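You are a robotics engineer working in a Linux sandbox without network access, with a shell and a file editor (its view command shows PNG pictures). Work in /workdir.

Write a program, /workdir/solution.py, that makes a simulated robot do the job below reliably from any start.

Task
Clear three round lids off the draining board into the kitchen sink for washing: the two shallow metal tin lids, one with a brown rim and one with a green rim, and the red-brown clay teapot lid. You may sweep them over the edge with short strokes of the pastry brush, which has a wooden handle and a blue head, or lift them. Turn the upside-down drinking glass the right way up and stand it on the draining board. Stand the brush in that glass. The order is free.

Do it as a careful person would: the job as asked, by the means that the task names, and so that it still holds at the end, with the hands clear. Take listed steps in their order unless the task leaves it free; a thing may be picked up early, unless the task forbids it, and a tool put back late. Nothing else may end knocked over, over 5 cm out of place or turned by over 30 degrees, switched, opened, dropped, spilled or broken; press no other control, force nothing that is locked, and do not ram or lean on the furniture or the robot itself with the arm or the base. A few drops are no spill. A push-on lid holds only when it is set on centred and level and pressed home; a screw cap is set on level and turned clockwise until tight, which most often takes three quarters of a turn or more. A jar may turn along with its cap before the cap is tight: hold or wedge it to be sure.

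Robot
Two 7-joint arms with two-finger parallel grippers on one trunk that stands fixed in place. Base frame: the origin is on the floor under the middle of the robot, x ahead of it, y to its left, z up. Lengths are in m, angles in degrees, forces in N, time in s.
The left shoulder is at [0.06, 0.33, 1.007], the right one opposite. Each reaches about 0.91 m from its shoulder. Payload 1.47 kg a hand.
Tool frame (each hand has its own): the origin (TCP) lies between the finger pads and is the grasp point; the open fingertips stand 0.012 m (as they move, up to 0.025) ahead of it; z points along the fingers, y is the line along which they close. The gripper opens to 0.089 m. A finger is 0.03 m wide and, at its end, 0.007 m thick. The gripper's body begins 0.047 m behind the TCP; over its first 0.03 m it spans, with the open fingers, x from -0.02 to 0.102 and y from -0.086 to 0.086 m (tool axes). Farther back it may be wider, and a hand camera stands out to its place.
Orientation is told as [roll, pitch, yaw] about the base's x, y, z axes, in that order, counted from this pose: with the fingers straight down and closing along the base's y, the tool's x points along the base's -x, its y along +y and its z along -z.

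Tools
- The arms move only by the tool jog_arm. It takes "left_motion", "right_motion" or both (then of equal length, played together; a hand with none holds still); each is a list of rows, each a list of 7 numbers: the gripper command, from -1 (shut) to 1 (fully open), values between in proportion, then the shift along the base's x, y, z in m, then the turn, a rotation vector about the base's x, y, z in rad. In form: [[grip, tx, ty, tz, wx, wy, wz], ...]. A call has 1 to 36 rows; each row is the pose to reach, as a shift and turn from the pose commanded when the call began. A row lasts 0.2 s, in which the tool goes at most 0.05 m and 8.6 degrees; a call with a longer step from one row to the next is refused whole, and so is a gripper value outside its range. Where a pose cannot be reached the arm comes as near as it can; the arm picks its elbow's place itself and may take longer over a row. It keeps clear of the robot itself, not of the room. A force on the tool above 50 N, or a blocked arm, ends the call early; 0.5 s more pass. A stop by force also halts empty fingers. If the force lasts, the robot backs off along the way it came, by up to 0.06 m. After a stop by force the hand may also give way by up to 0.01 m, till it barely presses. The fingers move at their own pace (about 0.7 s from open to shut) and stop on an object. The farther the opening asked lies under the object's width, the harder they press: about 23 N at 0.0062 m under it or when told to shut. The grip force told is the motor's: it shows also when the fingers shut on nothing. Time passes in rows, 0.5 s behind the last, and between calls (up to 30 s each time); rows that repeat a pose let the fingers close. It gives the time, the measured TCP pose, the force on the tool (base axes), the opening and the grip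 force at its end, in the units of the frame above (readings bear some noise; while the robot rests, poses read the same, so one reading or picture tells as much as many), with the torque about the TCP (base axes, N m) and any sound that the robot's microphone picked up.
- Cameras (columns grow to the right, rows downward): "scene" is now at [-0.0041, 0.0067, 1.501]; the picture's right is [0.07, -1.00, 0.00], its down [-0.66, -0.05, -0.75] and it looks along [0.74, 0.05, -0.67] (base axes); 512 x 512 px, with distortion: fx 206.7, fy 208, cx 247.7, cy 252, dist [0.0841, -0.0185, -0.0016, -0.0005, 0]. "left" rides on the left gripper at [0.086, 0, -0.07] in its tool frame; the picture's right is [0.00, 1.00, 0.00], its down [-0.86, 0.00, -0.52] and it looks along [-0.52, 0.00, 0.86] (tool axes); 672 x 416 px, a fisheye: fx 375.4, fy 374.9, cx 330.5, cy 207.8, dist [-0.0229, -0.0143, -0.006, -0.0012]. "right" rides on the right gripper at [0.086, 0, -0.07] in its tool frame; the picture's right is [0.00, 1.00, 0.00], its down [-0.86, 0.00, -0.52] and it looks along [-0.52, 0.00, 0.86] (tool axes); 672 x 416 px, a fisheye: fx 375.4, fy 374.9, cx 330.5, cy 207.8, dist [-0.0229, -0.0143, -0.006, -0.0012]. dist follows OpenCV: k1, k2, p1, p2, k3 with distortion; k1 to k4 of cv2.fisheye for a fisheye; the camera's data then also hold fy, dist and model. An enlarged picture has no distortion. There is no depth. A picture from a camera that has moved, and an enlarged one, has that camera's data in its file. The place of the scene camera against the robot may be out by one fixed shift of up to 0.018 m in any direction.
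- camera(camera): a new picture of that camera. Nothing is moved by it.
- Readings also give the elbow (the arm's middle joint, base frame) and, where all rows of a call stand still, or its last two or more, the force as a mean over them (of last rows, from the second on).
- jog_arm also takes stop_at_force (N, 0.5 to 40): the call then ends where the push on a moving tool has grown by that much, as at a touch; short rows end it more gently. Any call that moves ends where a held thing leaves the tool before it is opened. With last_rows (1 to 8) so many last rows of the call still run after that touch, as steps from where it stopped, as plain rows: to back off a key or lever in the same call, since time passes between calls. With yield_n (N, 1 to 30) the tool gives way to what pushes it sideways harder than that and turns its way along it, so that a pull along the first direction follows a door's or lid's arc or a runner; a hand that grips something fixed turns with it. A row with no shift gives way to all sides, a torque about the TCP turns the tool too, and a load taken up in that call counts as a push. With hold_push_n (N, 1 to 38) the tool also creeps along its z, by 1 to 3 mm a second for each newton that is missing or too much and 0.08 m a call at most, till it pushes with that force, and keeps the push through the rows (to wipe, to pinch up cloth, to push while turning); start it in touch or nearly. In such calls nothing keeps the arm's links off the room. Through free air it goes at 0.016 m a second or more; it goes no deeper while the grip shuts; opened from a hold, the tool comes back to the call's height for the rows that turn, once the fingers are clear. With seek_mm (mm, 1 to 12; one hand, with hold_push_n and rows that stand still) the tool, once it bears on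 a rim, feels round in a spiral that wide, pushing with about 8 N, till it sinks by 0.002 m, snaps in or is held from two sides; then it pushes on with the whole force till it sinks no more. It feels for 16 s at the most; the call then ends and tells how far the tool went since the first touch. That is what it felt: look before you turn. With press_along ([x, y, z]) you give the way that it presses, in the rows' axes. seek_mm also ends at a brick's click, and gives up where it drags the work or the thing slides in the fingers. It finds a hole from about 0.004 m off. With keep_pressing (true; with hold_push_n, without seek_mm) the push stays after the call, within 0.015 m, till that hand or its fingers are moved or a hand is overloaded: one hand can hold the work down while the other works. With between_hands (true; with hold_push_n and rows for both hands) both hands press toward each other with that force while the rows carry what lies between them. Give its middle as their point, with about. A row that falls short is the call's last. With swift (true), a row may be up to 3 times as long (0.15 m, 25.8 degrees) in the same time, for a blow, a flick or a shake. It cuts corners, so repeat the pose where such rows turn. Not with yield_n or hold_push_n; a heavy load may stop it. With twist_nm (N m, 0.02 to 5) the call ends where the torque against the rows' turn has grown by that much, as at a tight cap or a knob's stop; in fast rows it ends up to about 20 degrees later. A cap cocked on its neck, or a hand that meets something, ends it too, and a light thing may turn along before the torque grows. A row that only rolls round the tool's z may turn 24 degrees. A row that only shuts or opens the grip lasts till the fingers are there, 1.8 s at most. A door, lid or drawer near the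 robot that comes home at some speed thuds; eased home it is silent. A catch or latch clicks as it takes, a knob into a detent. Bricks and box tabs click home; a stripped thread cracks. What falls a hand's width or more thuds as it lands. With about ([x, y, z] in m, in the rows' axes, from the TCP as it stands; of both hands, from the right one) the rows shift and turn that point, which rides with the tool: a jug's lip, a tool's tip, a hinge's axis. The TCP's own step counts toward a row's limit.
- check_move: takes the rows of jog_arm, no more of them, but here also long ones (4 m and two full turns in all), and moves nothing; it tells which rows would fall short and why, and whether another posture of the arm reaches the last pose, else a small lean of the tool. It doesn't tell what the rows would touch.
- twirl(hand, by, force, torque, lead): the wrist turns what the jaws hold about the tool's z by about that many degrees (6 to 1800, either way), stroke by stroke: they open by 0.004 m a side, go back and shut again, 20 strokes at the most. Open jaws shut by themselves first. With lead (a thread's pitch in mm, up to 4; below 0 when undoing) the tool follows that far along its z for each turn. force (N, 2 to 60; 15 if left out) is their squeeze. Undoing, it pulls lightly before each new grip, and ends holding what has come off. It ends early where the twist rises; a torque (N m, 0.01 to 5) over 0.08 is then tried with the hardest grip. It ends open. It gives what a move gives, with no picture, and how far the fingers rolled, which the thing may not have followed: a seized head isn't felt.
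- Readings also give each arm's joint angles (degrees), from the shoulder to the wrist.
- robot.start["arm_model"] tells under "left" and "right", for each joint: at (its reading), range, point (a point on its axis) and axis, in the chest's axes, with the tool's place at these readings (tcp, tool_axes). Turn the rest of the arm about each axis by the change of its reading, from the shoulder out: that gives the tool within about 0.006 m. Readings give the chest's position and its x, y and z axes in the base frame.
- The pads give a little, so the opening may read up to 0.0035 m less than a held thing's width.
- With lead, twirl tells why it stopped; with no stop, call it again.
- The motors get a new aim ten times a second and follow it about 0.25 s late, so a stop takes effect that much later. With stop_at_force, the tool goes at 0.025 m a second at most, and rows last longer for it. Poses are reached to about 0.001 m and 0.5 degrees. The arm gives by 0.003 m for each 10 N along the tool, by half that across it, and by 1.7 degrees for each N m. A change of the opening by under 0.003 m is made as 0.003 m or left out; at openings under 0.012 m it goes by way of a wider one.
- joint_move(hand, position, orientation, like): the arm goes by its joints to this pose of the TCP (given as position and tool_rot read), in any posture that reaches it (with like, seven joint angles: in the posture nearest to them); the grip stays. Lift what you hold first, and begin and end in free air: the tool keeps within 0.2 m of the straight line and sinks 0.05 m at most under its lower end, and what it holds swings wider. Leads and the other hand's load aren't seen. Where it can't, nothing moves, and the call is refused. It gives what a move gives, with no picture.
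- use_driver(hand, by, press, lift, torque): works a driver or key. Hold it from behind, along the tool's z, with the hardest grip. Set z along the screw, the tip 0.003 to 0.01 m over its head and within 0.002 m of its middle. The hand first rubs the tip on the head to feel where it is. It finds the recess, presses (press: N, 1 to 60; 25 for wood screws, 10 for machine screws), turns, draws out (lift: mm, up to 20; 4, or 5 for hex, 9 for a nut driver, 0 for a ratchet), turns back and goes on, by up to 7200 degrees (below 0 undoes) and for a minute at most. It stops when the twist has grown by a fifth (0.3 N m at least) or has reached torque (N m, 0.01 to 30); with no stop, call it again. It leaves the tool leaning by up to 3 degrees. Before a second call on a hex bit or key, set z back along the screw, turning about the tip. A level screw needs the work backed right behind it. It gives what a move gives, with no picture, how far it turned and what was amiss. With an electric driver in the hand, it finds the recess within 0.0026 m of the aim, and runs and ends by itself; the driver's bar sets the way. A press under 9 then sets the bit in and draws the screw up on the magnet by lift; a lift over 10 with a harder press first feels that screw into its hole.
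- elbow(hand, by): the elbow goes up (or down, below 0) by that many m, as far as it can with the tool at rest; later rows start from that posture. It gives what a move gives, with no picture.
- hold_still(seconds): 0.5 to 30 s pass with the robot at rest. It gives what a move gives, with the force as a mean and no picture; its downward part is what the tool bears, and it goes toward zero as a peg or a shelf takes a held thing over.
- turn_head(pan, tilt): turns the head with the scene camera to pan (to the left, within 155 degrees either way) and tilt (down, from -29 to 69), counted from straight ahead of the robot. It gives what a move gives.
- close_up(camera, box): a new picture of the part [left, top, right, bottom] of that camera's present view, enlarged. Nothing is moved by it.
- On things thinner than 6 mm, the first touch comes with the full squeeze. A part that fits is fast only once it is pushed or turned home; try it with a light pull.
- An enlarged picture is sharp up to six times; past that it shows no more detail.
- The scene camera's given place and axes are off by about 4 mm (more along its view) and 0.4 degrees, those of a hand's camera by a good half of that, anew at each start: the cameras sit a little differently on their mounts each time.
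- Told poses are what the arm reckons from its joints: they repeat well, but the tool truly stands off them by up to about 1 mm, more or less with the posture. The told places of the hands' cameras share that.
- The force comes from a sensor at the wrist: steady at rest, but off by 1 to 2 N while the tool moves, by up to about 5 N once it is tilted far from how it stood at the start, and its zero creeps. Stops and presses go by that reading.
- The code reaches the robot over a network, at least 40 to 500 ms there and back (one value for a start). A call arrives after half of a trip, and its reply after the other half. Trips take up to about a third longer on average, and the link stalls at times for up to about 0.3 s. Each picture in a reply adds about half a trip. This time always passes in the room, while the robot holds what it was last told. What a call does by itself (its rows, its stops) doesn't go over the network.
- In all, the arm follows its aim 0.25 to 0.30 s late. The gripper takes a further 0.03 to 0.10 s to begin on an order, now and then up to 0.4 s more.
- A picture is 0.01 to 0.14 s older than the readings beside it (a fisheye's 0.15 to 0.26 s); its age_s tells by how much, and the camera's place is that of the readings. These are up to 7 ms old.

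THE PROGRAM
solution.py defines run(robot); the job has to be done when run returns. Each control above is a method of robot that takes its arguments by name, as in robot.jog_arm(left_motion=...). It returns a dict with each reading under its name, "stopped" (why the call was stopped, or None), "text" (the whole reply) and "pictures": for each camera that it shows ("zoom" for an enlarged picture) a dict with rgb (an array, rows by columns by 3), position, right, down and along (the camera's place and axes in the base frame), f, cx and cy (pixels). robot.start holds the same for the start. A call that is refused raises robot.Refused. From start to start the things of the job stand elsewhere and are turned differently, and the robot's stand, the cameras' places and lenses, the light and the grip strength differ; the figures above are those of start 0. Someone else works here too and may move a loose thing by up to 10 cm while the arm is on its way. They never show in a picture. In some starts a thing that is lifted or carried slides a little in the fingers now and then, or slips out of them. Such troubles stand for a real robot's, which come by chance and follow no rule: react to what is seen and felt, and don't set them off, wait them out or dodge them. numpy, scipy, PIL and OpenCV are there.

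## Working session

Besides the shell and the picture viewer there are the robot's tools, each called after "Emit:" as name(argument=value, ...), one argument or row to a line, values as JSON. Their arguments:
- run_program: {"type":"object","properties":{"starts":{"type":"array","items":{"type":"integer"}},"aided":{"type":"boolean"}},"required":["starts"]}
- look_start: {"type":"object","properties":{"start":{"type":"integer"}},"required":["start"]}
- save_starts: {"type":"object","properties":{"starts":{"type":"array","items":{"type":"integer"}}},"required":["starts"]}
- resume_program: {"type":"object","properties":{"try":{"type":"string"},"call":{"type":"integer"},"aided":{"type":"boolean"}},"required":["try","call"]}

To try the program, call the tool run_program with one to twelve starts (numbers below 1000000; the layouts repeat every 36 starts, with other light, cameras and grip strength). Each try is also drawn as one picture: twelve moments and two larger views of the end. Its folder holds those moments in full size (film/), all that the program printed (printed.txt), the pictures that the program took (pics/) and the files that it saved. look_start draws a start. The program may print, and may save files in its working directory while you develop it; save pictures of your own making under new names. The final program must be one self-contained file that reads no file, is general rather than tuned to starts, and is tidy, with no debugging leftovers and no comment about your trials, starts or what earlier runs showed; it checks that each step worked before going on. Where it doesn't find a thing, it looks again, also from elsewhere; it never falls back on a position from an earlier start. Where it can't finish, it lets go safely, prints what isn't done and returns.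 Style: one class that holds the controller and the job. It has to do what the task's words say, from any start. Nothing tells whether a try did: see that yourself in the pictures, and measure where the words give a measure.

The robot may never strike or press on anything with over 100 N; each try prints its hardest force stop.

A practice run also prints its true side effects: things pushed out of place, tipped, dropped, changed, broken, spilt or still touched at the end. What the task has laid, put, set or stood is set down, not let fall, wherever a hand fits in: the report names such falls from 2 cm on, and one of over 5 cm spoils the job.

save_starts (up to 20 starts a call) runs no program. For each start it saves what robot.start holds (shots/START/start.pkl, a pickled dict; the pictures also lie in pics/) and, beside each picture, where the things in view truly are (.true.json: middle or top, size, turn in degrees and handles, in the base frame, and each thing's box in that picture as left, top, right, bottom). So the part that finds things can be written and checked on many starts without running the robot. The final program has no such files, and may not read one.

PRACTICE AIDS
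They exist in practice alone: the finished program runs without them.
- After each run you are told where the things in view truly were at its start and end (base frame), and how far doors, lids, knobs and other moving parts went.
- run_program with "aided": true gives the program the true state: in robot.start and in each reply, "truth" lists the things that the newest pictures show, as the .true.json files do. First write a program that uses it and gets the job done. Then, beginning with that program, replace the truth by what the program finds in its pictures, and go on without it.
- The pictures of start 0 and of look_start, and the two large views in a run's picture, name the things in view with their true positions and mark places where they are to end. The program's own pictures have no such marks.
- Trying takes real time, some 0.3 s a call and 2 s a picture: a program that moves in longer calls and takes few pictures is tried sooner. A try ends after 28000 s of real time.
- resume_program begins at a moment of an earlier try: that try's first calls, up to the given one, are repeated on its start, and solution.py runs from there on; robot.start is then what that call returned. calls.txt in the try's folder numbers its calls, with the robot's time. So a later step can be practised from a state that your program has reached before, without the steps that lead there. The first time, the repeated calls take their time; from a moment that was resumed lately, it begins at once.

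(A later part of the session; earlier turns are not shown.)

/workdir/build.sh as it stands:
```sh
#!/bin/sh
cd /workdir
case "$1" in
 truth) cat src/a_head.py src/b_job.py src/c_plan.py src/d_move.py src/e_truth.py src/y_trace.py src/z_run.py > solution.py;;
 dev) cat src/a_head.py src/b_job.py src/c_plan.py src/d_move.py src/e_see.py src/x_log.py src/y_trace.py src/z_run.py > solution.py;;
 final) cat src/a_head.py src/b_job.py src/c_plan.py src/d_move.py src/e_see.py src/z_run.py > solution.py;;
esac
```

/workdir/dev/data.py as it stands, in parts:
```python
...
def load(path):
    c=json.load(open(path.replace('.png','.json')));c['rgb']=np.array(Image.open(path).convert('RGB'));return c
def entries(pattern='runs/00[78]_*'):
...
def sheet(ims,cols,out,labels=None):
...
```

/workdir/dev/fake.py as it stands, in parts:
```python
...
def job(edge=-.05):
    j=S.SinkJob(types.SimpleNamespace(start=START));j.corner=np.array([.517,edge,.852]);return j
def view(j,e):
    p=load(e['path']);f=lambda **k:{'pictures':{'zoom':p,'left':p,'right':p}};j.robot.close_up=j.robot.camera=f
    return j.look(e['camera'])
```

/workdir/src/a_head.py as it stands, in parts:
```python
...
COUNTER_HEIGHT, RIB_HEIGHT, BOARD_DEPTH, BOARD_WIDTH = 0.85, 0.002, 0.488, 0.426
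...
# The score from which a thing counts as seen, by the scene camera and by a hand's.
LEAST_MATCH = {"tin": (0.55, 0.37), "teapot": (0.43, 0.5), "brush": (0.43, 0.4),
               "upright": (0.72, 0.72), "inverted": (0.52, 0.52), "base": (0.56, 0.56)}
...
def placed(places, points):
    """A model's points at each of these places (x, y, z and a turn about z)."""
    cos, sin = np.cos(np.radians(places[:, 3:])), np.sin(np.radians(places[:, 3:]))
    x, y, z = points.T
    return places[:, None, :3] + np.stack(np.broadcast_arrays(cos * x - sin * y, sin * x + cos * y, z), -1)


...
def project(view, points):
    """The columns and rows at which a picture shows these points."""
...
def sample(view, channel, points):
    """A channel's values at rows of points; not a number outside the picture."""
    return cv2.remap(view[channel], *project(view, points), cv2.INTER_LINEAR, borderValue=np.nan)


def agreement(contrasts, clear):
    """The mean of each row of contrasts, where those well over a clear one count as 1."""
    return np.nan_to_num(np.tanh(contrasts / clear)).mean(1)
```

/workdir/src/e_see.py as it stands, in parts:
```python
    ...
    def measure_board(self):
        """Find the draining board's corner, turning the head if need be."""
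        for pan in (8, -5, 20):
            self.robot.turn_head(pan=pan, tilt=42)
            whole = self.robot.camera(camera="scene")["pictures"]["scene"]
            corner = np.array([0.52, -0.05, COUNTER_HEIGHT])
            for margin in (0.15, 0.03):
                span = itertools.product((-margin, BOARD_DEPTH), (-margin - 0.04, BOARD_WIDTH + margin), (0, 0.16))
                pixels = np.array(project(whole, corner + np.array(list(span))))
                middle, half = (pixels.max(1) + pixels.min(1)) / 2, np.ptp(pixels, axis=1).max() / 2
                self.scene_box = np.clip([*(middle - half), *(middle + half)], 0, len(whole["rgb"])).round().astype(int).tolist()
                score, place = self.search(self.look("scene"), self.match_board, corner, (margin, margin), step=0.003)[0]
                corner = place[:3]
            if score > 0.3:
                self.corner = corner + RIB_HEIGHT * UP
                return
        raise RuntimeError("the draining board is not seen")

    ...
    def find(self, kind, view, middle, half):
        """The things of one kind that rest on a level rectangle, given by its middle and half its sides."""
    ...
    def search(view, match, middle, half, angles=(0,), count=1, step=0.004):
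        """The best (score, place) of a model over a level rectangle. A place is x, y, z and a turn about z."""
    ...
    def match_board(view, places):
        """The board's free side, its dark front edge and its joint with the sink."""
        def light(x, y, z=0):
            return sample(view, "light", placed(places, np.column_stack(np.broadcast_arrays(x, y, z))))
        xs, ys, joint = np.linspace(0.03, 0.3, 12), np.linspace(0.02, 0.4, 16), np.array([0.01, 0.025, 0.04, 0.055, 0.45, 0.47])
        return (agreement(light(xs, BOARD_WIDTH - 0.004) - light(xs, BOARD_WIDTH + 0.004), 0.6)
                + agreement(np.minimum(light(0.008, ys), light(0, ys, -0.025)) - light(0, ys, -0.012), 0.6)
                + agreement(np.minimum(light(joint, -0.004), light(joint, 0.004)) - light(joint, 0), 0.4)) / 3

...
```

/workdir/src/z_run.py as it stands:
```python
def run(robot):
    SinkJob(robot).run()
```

View /workdir/tmp/m.png

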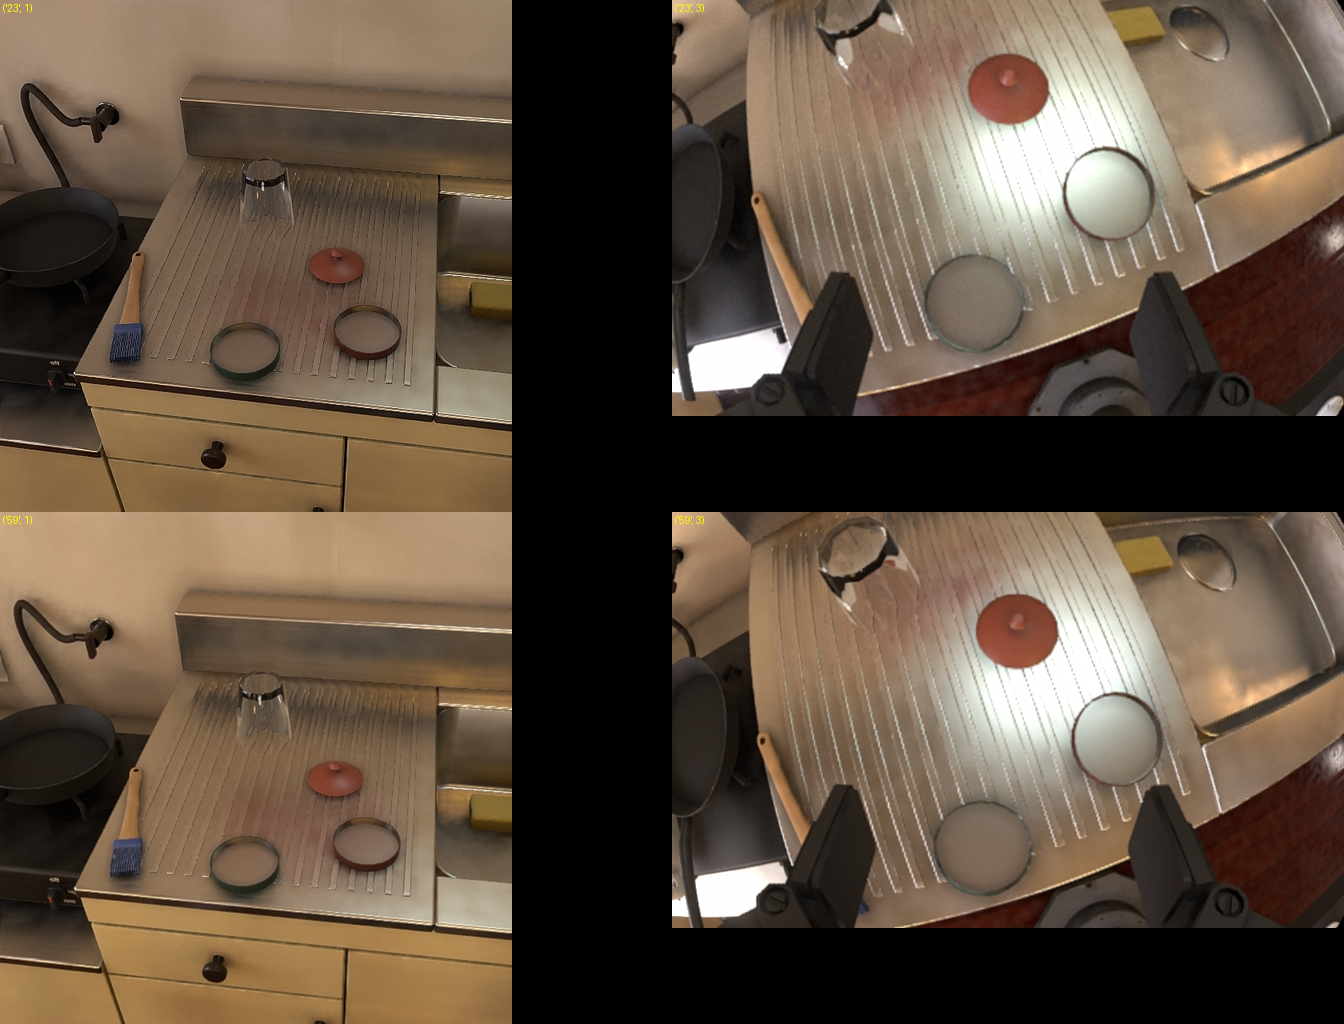

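```bash
cd /workdir && cat dev/fake.py && python3 - <<'E'
import sys;sys.path.insert(0,'dev')
from data import *
import cv2
exec(open('src/a_head.py').read().split('class SinkJob')[0])
E=entries('runs/01[01]_*')
ims=[]
for r in ('23','59','57','58'):
    e=[e for e in E if e['run'].endswith('start'+r)]
    v=load(e[4]['path']); v['position']=np.array(v['position'])+e[4]['error']
    im=cv2.resize(v['rgb'],None,fx=1.4,fy=1.4)
    for c,col in ((np.array(e[4]['corner'])-(0,0,.002),(255,0,0)),(np.array([.517,e[4]['edge'],.85]),(0,255,0))):
        for y in (0,BOARD_WIDTH):
            P=c+np.array([(x,y,0) for x in np.linspace(0,.48,16)])
            u,w=project(v,P)
            for a,b in zip(u,w): cv2.circle(im,(int(round((a+.5)*1.4-.5)),int(round((b+.5)*1.4-.5))),1,col,-1)
    ims.append(im)
sheet(ims,2,'tmp/m.png')
E
```

```text
import sys,types,pickle;sys.path[:0]=['/workdir/dev','/workdir/tmp']
import subprocess;subprocess.run('cd /workdir && cat src/a_head.py src/b_job.py src/c_plan.py src/d_move.py src/e_see.py src/z_run.py > tmp/clean.py',shell=True)
import clean as S, numpy as np
from data import *
np.set_printoptions(precision=4,suppress=True,linewidth=160)
START=pickle.load(open('/workdir/shots/0/start.pkl','rb'))
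def job(edge=-.05):
    j=S.SinkJob(types.SimpleNamespace(start=START));j.corner=np.array([.517,edge,.852]);return j
def view(j,e):
    p=load(e['path']);f=lambda **k:{'pictures':{'zoom':p,'left':p,'right':p}};j.robot.close_up=j.robot.camera=f
    return j.look(e['camera'])
```

View /workdir/tmp/m.png

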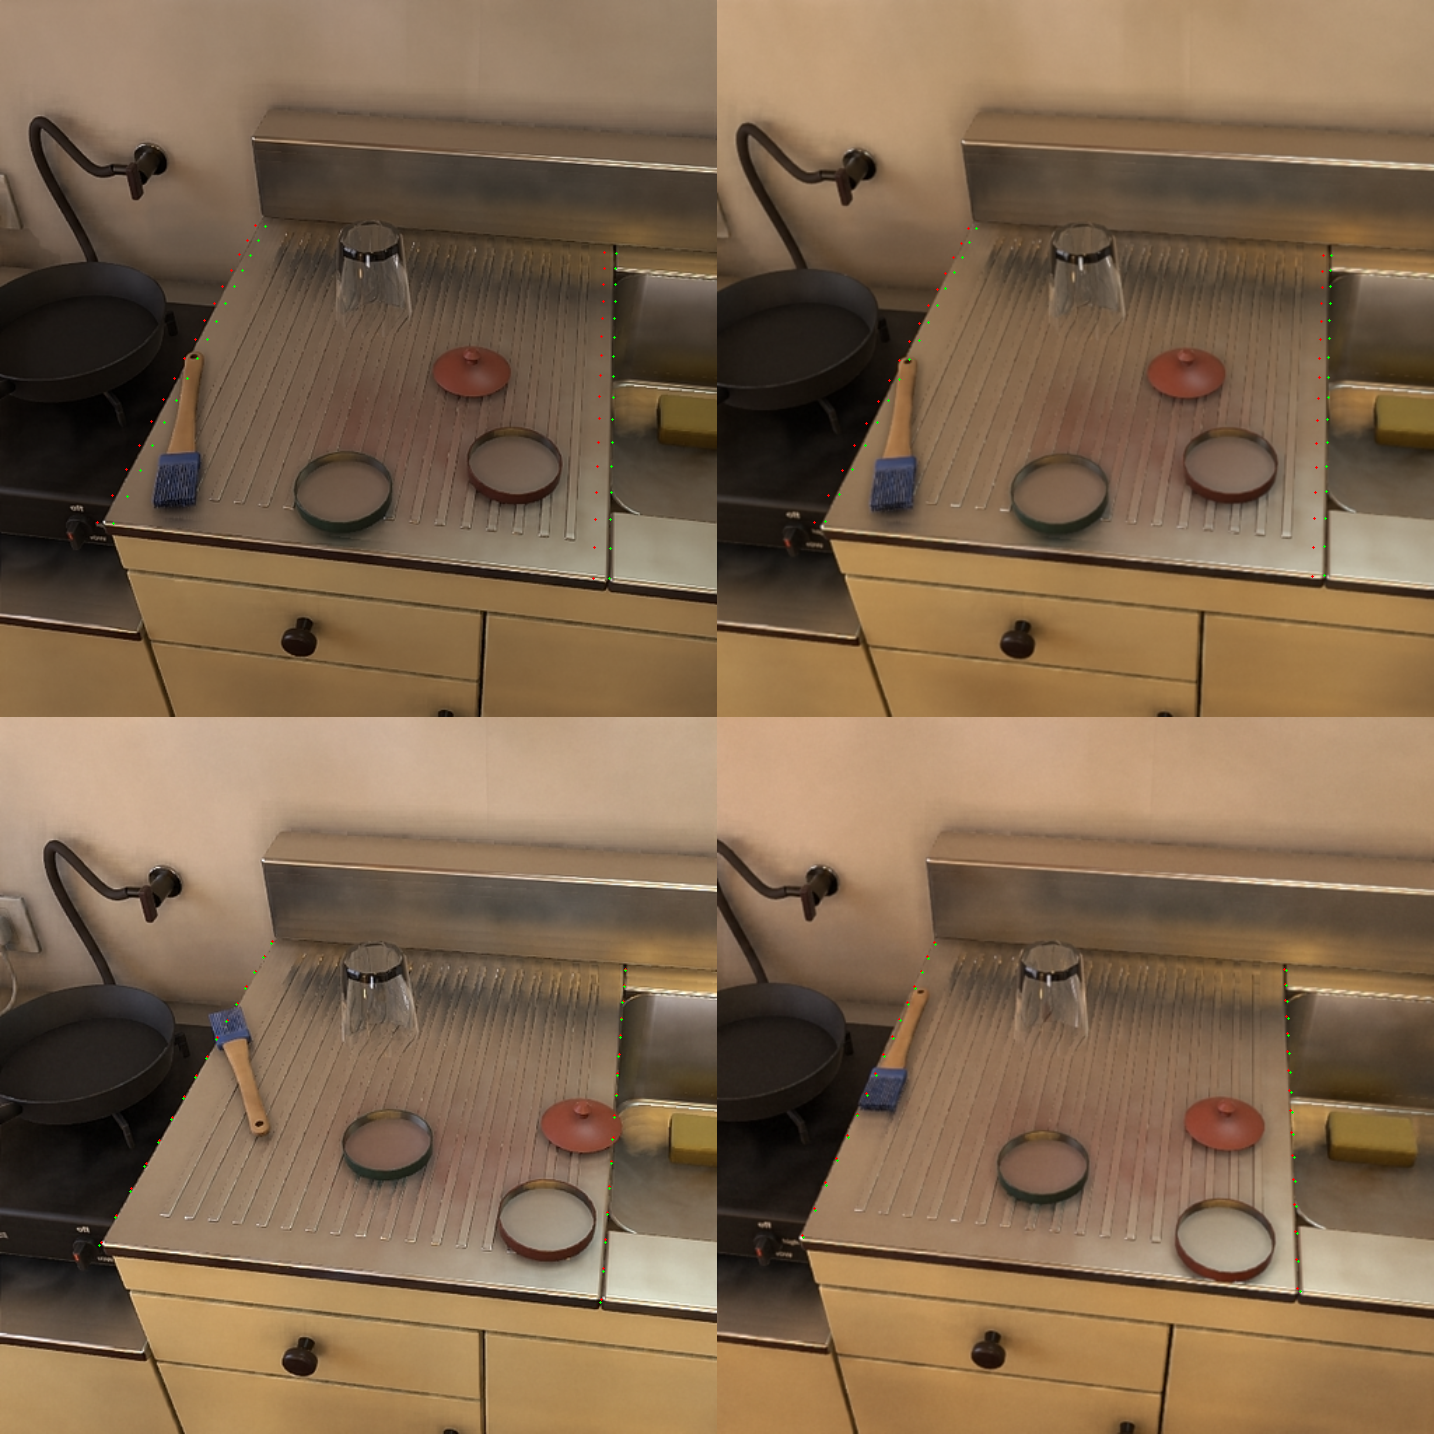

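```bash
cd /workdir && cat > dev/evb.py <<'E'
import sys;sys.path.insert(0,'/workdir/dev')
from fake import *
E=entries('runs/01[01]_*')
for r in ('23','59','57'):
    e=[e for e in E if e['run'].endswith('start'+r)]
    j=job(); 
    for i in (0,1):
        v=view(j,e[i]); print(r,i,j.search(v,j.match_board,np.array([.52,-.05,.85]),(.15,.15),step=.003), e[2]['corner'])
    c=np.array(e[2]['corner'])-(0,0,.002)
    P=np.array([[*(c+(0,d,0)),0] for d in np.arange(-.02,.011,.002)])
    def light(x,y,z=0): return S.sample(v,'light',S.placed(P,np.column_stack(np.broadcast_arrays(x,y,z))))
    xs, ys, joint = np.linspace(0.03, 0.3, 12), np.linspace(0.02, 0.4, 16), np.array([0.01, 0.025, 0.04, 0.055, 0.45, 0.47])
    W=S.BOARD_WIDTH
    print(S.agreement(light(xs, W - 0.004) - light(xs, W + 0.004), 0.6).round(2))
    print(S.agreement(np.minimum(light(0.008, ys), light(0, ys, -0.025)) - light(0, ys, -0.012), 0.6).round(2))
    print(S.agreement(np.minimum(light(joint, -0.004), light(joint, 0.004)) - light(joint, 0), 0.4).round(2))
E
python3 dev/evb.py
```

```text
23 0 [(np.float32(0.62555975), array([ 0.5061, -0.0372,  0.85  ,  0.    ]))] [0.50389, -0.03763999999999984, 0.852]
23 1 [(np.float32(0.6402626), array([ 0.5076, -0.05  ,  0.85  ,  0.    ]))] [0.50389, -0.03763999999999984, 0.852]
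[-0.06 -0.08 -0.07 -0.02  0.02  0.02  0.14  0.72  0.83  0.88  0.97  0.86  0.09  0.04  0.01  0.02]
[0.95 0.95 0.94 0.94 0.95 0.95 0.95 0.94 0.95 0.95 0.95 0.94 0.94 0.94 0.94 0.94]
[-0.34 -0.8  -0.91  0.36  0.86 -0.42 -0.91 -0.58 -0.02 -0.02 -0.02 -0.02 -0.03 -0.07 -0.08 -0.04]
59 0 [(np.float32(0.5879391), array([ 0.5324, -0.0387,  0.85  ,  0.    ]))] [0.5323600000000002, -0.03949999999999984, 0.852]
59 1 [(np.float32(0.5915661), array([ 0.5324, -0.0395,  0.85  ,  0.    ]))] [0.5323600000000002, -0.03949999999999984, 0.852]
[-0.04 -0.06 -0.05  0.01  0.03  0.08  0.43  0.72  0.83  0.91  0.93  0.61  0.18  0.04  0.01 -0.  ]
[0.91 0.91 0.92 0.92 0.92 0.92 0.91 0.91 0.91 0.92 0.92 0.92 0.91 0.91 0.91 0.92]
[-0.07 -0.34 -0.65 -0.78  0.28  0.65 -0.33 -0.69 -0.61 -0.18 -0.07 -0.02 -0.02 -0.03 -0.05 -0.05]
57 0 [(np.float32(0.8519973), array([ 0.5005, -0.005 ,  0.85  ,  0.    ]))] [0.4967500000000001, -0.00499999999999981, 0.852]
57 1 [(np.float32(0.9212243), array([ 0.4968, -0.005 ,  0.85  ,  0.    ]))] [0.4967500000000001, -0.00499999999999981, 0.852]
[-0.02 -0.03 -0.02 -0.01  0.04  0.06  0.05  0.03  0.01  0.58  0.89  0.9   0.9   0.83  0.22  0.05]
[0.85 0.95 0.95 0.95 0.95 0.95 0.96 0.95 0.95 0.95 0.95 0.95 0.95 0.95 0.95 0.95]
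[-0.04 -0.05 -0.03  0.01 -0.02 -0.08 -0.27 -0.83 -0.94  0.36  0.92 -0.36 -0.92 -0.59 -0.1  -0.13]
```

```bash
cd /workdir && python3 - <<'E'
def sub(path, a, b):
    s = open(path).read(); assert s.count(a) == 1, (path, a, s.count(a)); open(path, "w").write(s.replace(a, b))
sub("src/e_see.py", "light(xs, BOARD_WIDTH - 0.004) - light(xs, BOARD_WIDTH + 0.004)", "light(xs, BOARD_WIDTH - 0.01) - light(xs, BOARD_WIDTH + 0.02)")
sub("src/e_see.py", "(margin, margin), step=0.003)[0]", "(margin, margin), step=margin / 50)[0]")
sub("src/a_head.py", '"brush": (0.43, 0.4)', '"brush": (0.43, 0.5)')
E
cat > dev/evb.py <<'E'
import sys;sys.path.insert(0,'/workdir/dev')
from fake import *
E=entries('runs/0[01][0178]_*')
runs=sorted({e['run'] for e in E})
for r in runs:
    e=[e for e in E if e['run']==r and e['camera']=='scene'][0]
    j=job(); v=view(j,e)
    s1,p=j.search(v,j.match_board,np.array([.52,-.05,.85]),(.15,.15),step=.003)[0]
    s2,q=j.search(v,j.match_board,p[:3],(.03,.03),step=.0006)[0]
    tr=[t for t in e['truth'] if 'tin lid' in t['name']]
    j.corner=q[:3]+(0,0,.002)
    f=j.find('tin',v,j.corner+(.24,.21,0),(.22,.22))
    d=np.mean([np.array(t['centre'][:2])-min((x['at'] for x in f),key=lambda a:np.linalg.norm(a[:2]-t['centre'][:2]))[:2] for t in tr],0)
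    print(r,round(float(s1),2),round(float(s2),2),(q-p)[:2],q[:2]+d-(.517,e['edge']))
E
python3 dev/evb.py
```

```text
007_start0 0.92 0.93 [-0.0001 -0.0001] [-0.    -0.002]
007_start3 0.8 0.81 [ 0.0001 -0.0002] [-0.0048 -0.0028]
007_start5 0.55 0.55 [0.0002 0.0002] [ 0.001  -0.0022]
008_start1 0.86 0.86 [ 0.0055 -0.0002] [ 0.002  -0.0013]
008_start10 0.75 0.75 [0. 0.] [-0.0007 -0.0022]
008_start11 0.64 0.65 [-0.0008  0.    ] [-0.003  -0.0018]
008_start12 0.69 0.69 [ 0.     -0.0001] [ 0.0018 -0.002 ]
008_start13 0.8 0.8 [0.0001 0.    ] [ 0.0017 -0.0005]
008_start14 0.73 0.74 [0.0002 0.0001] [-0.0005 -0.0047]
008_start2 0.72 0.72 [0.0001 0.    ] [ 0.0025 -0.001 ]
008_start4 0.76 0.76 [-0.0002 -0.0001] [-0.002  -0.0027]
008_start6 0.82 0.83 [0.0001 0.    ] [ 0.001  -0.0012]
008_start7 0.72 0.72 [-0. -0.] [-0.     -0.0013]
008_start8 0.76 0.78 [ 0.004  -0.0003] [-0.001  -0.0052]
008_start9 0.7 0.7 [ 0.0002 -0.0001] [-0.0013 -0.0025]
010_start21 0.82 0.82 [0.0004 0.0002] [-0.0037 -0.    ]
010_start22 0.89 0.89 [ 0.0001 -0.    ] [-0.0045 -0.0027]
010_start23 0.89 0.9 [0.0002 0.0002] [-0.002  -0.0028]
011_start57 0.91 0.91 [-0.0001  0.    ] [-0.001  -0.0003]
011_start58 0.82 0.82 [ 0.0001 -0.0001] [-0.0022 -0.0008]
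011_start59 0.77 0.78 [-0.0001  0.0002] [-0.004  -0.0018]
```

```bash
cd /workdir && ./build.sh dev
```

```text
(no output)
```

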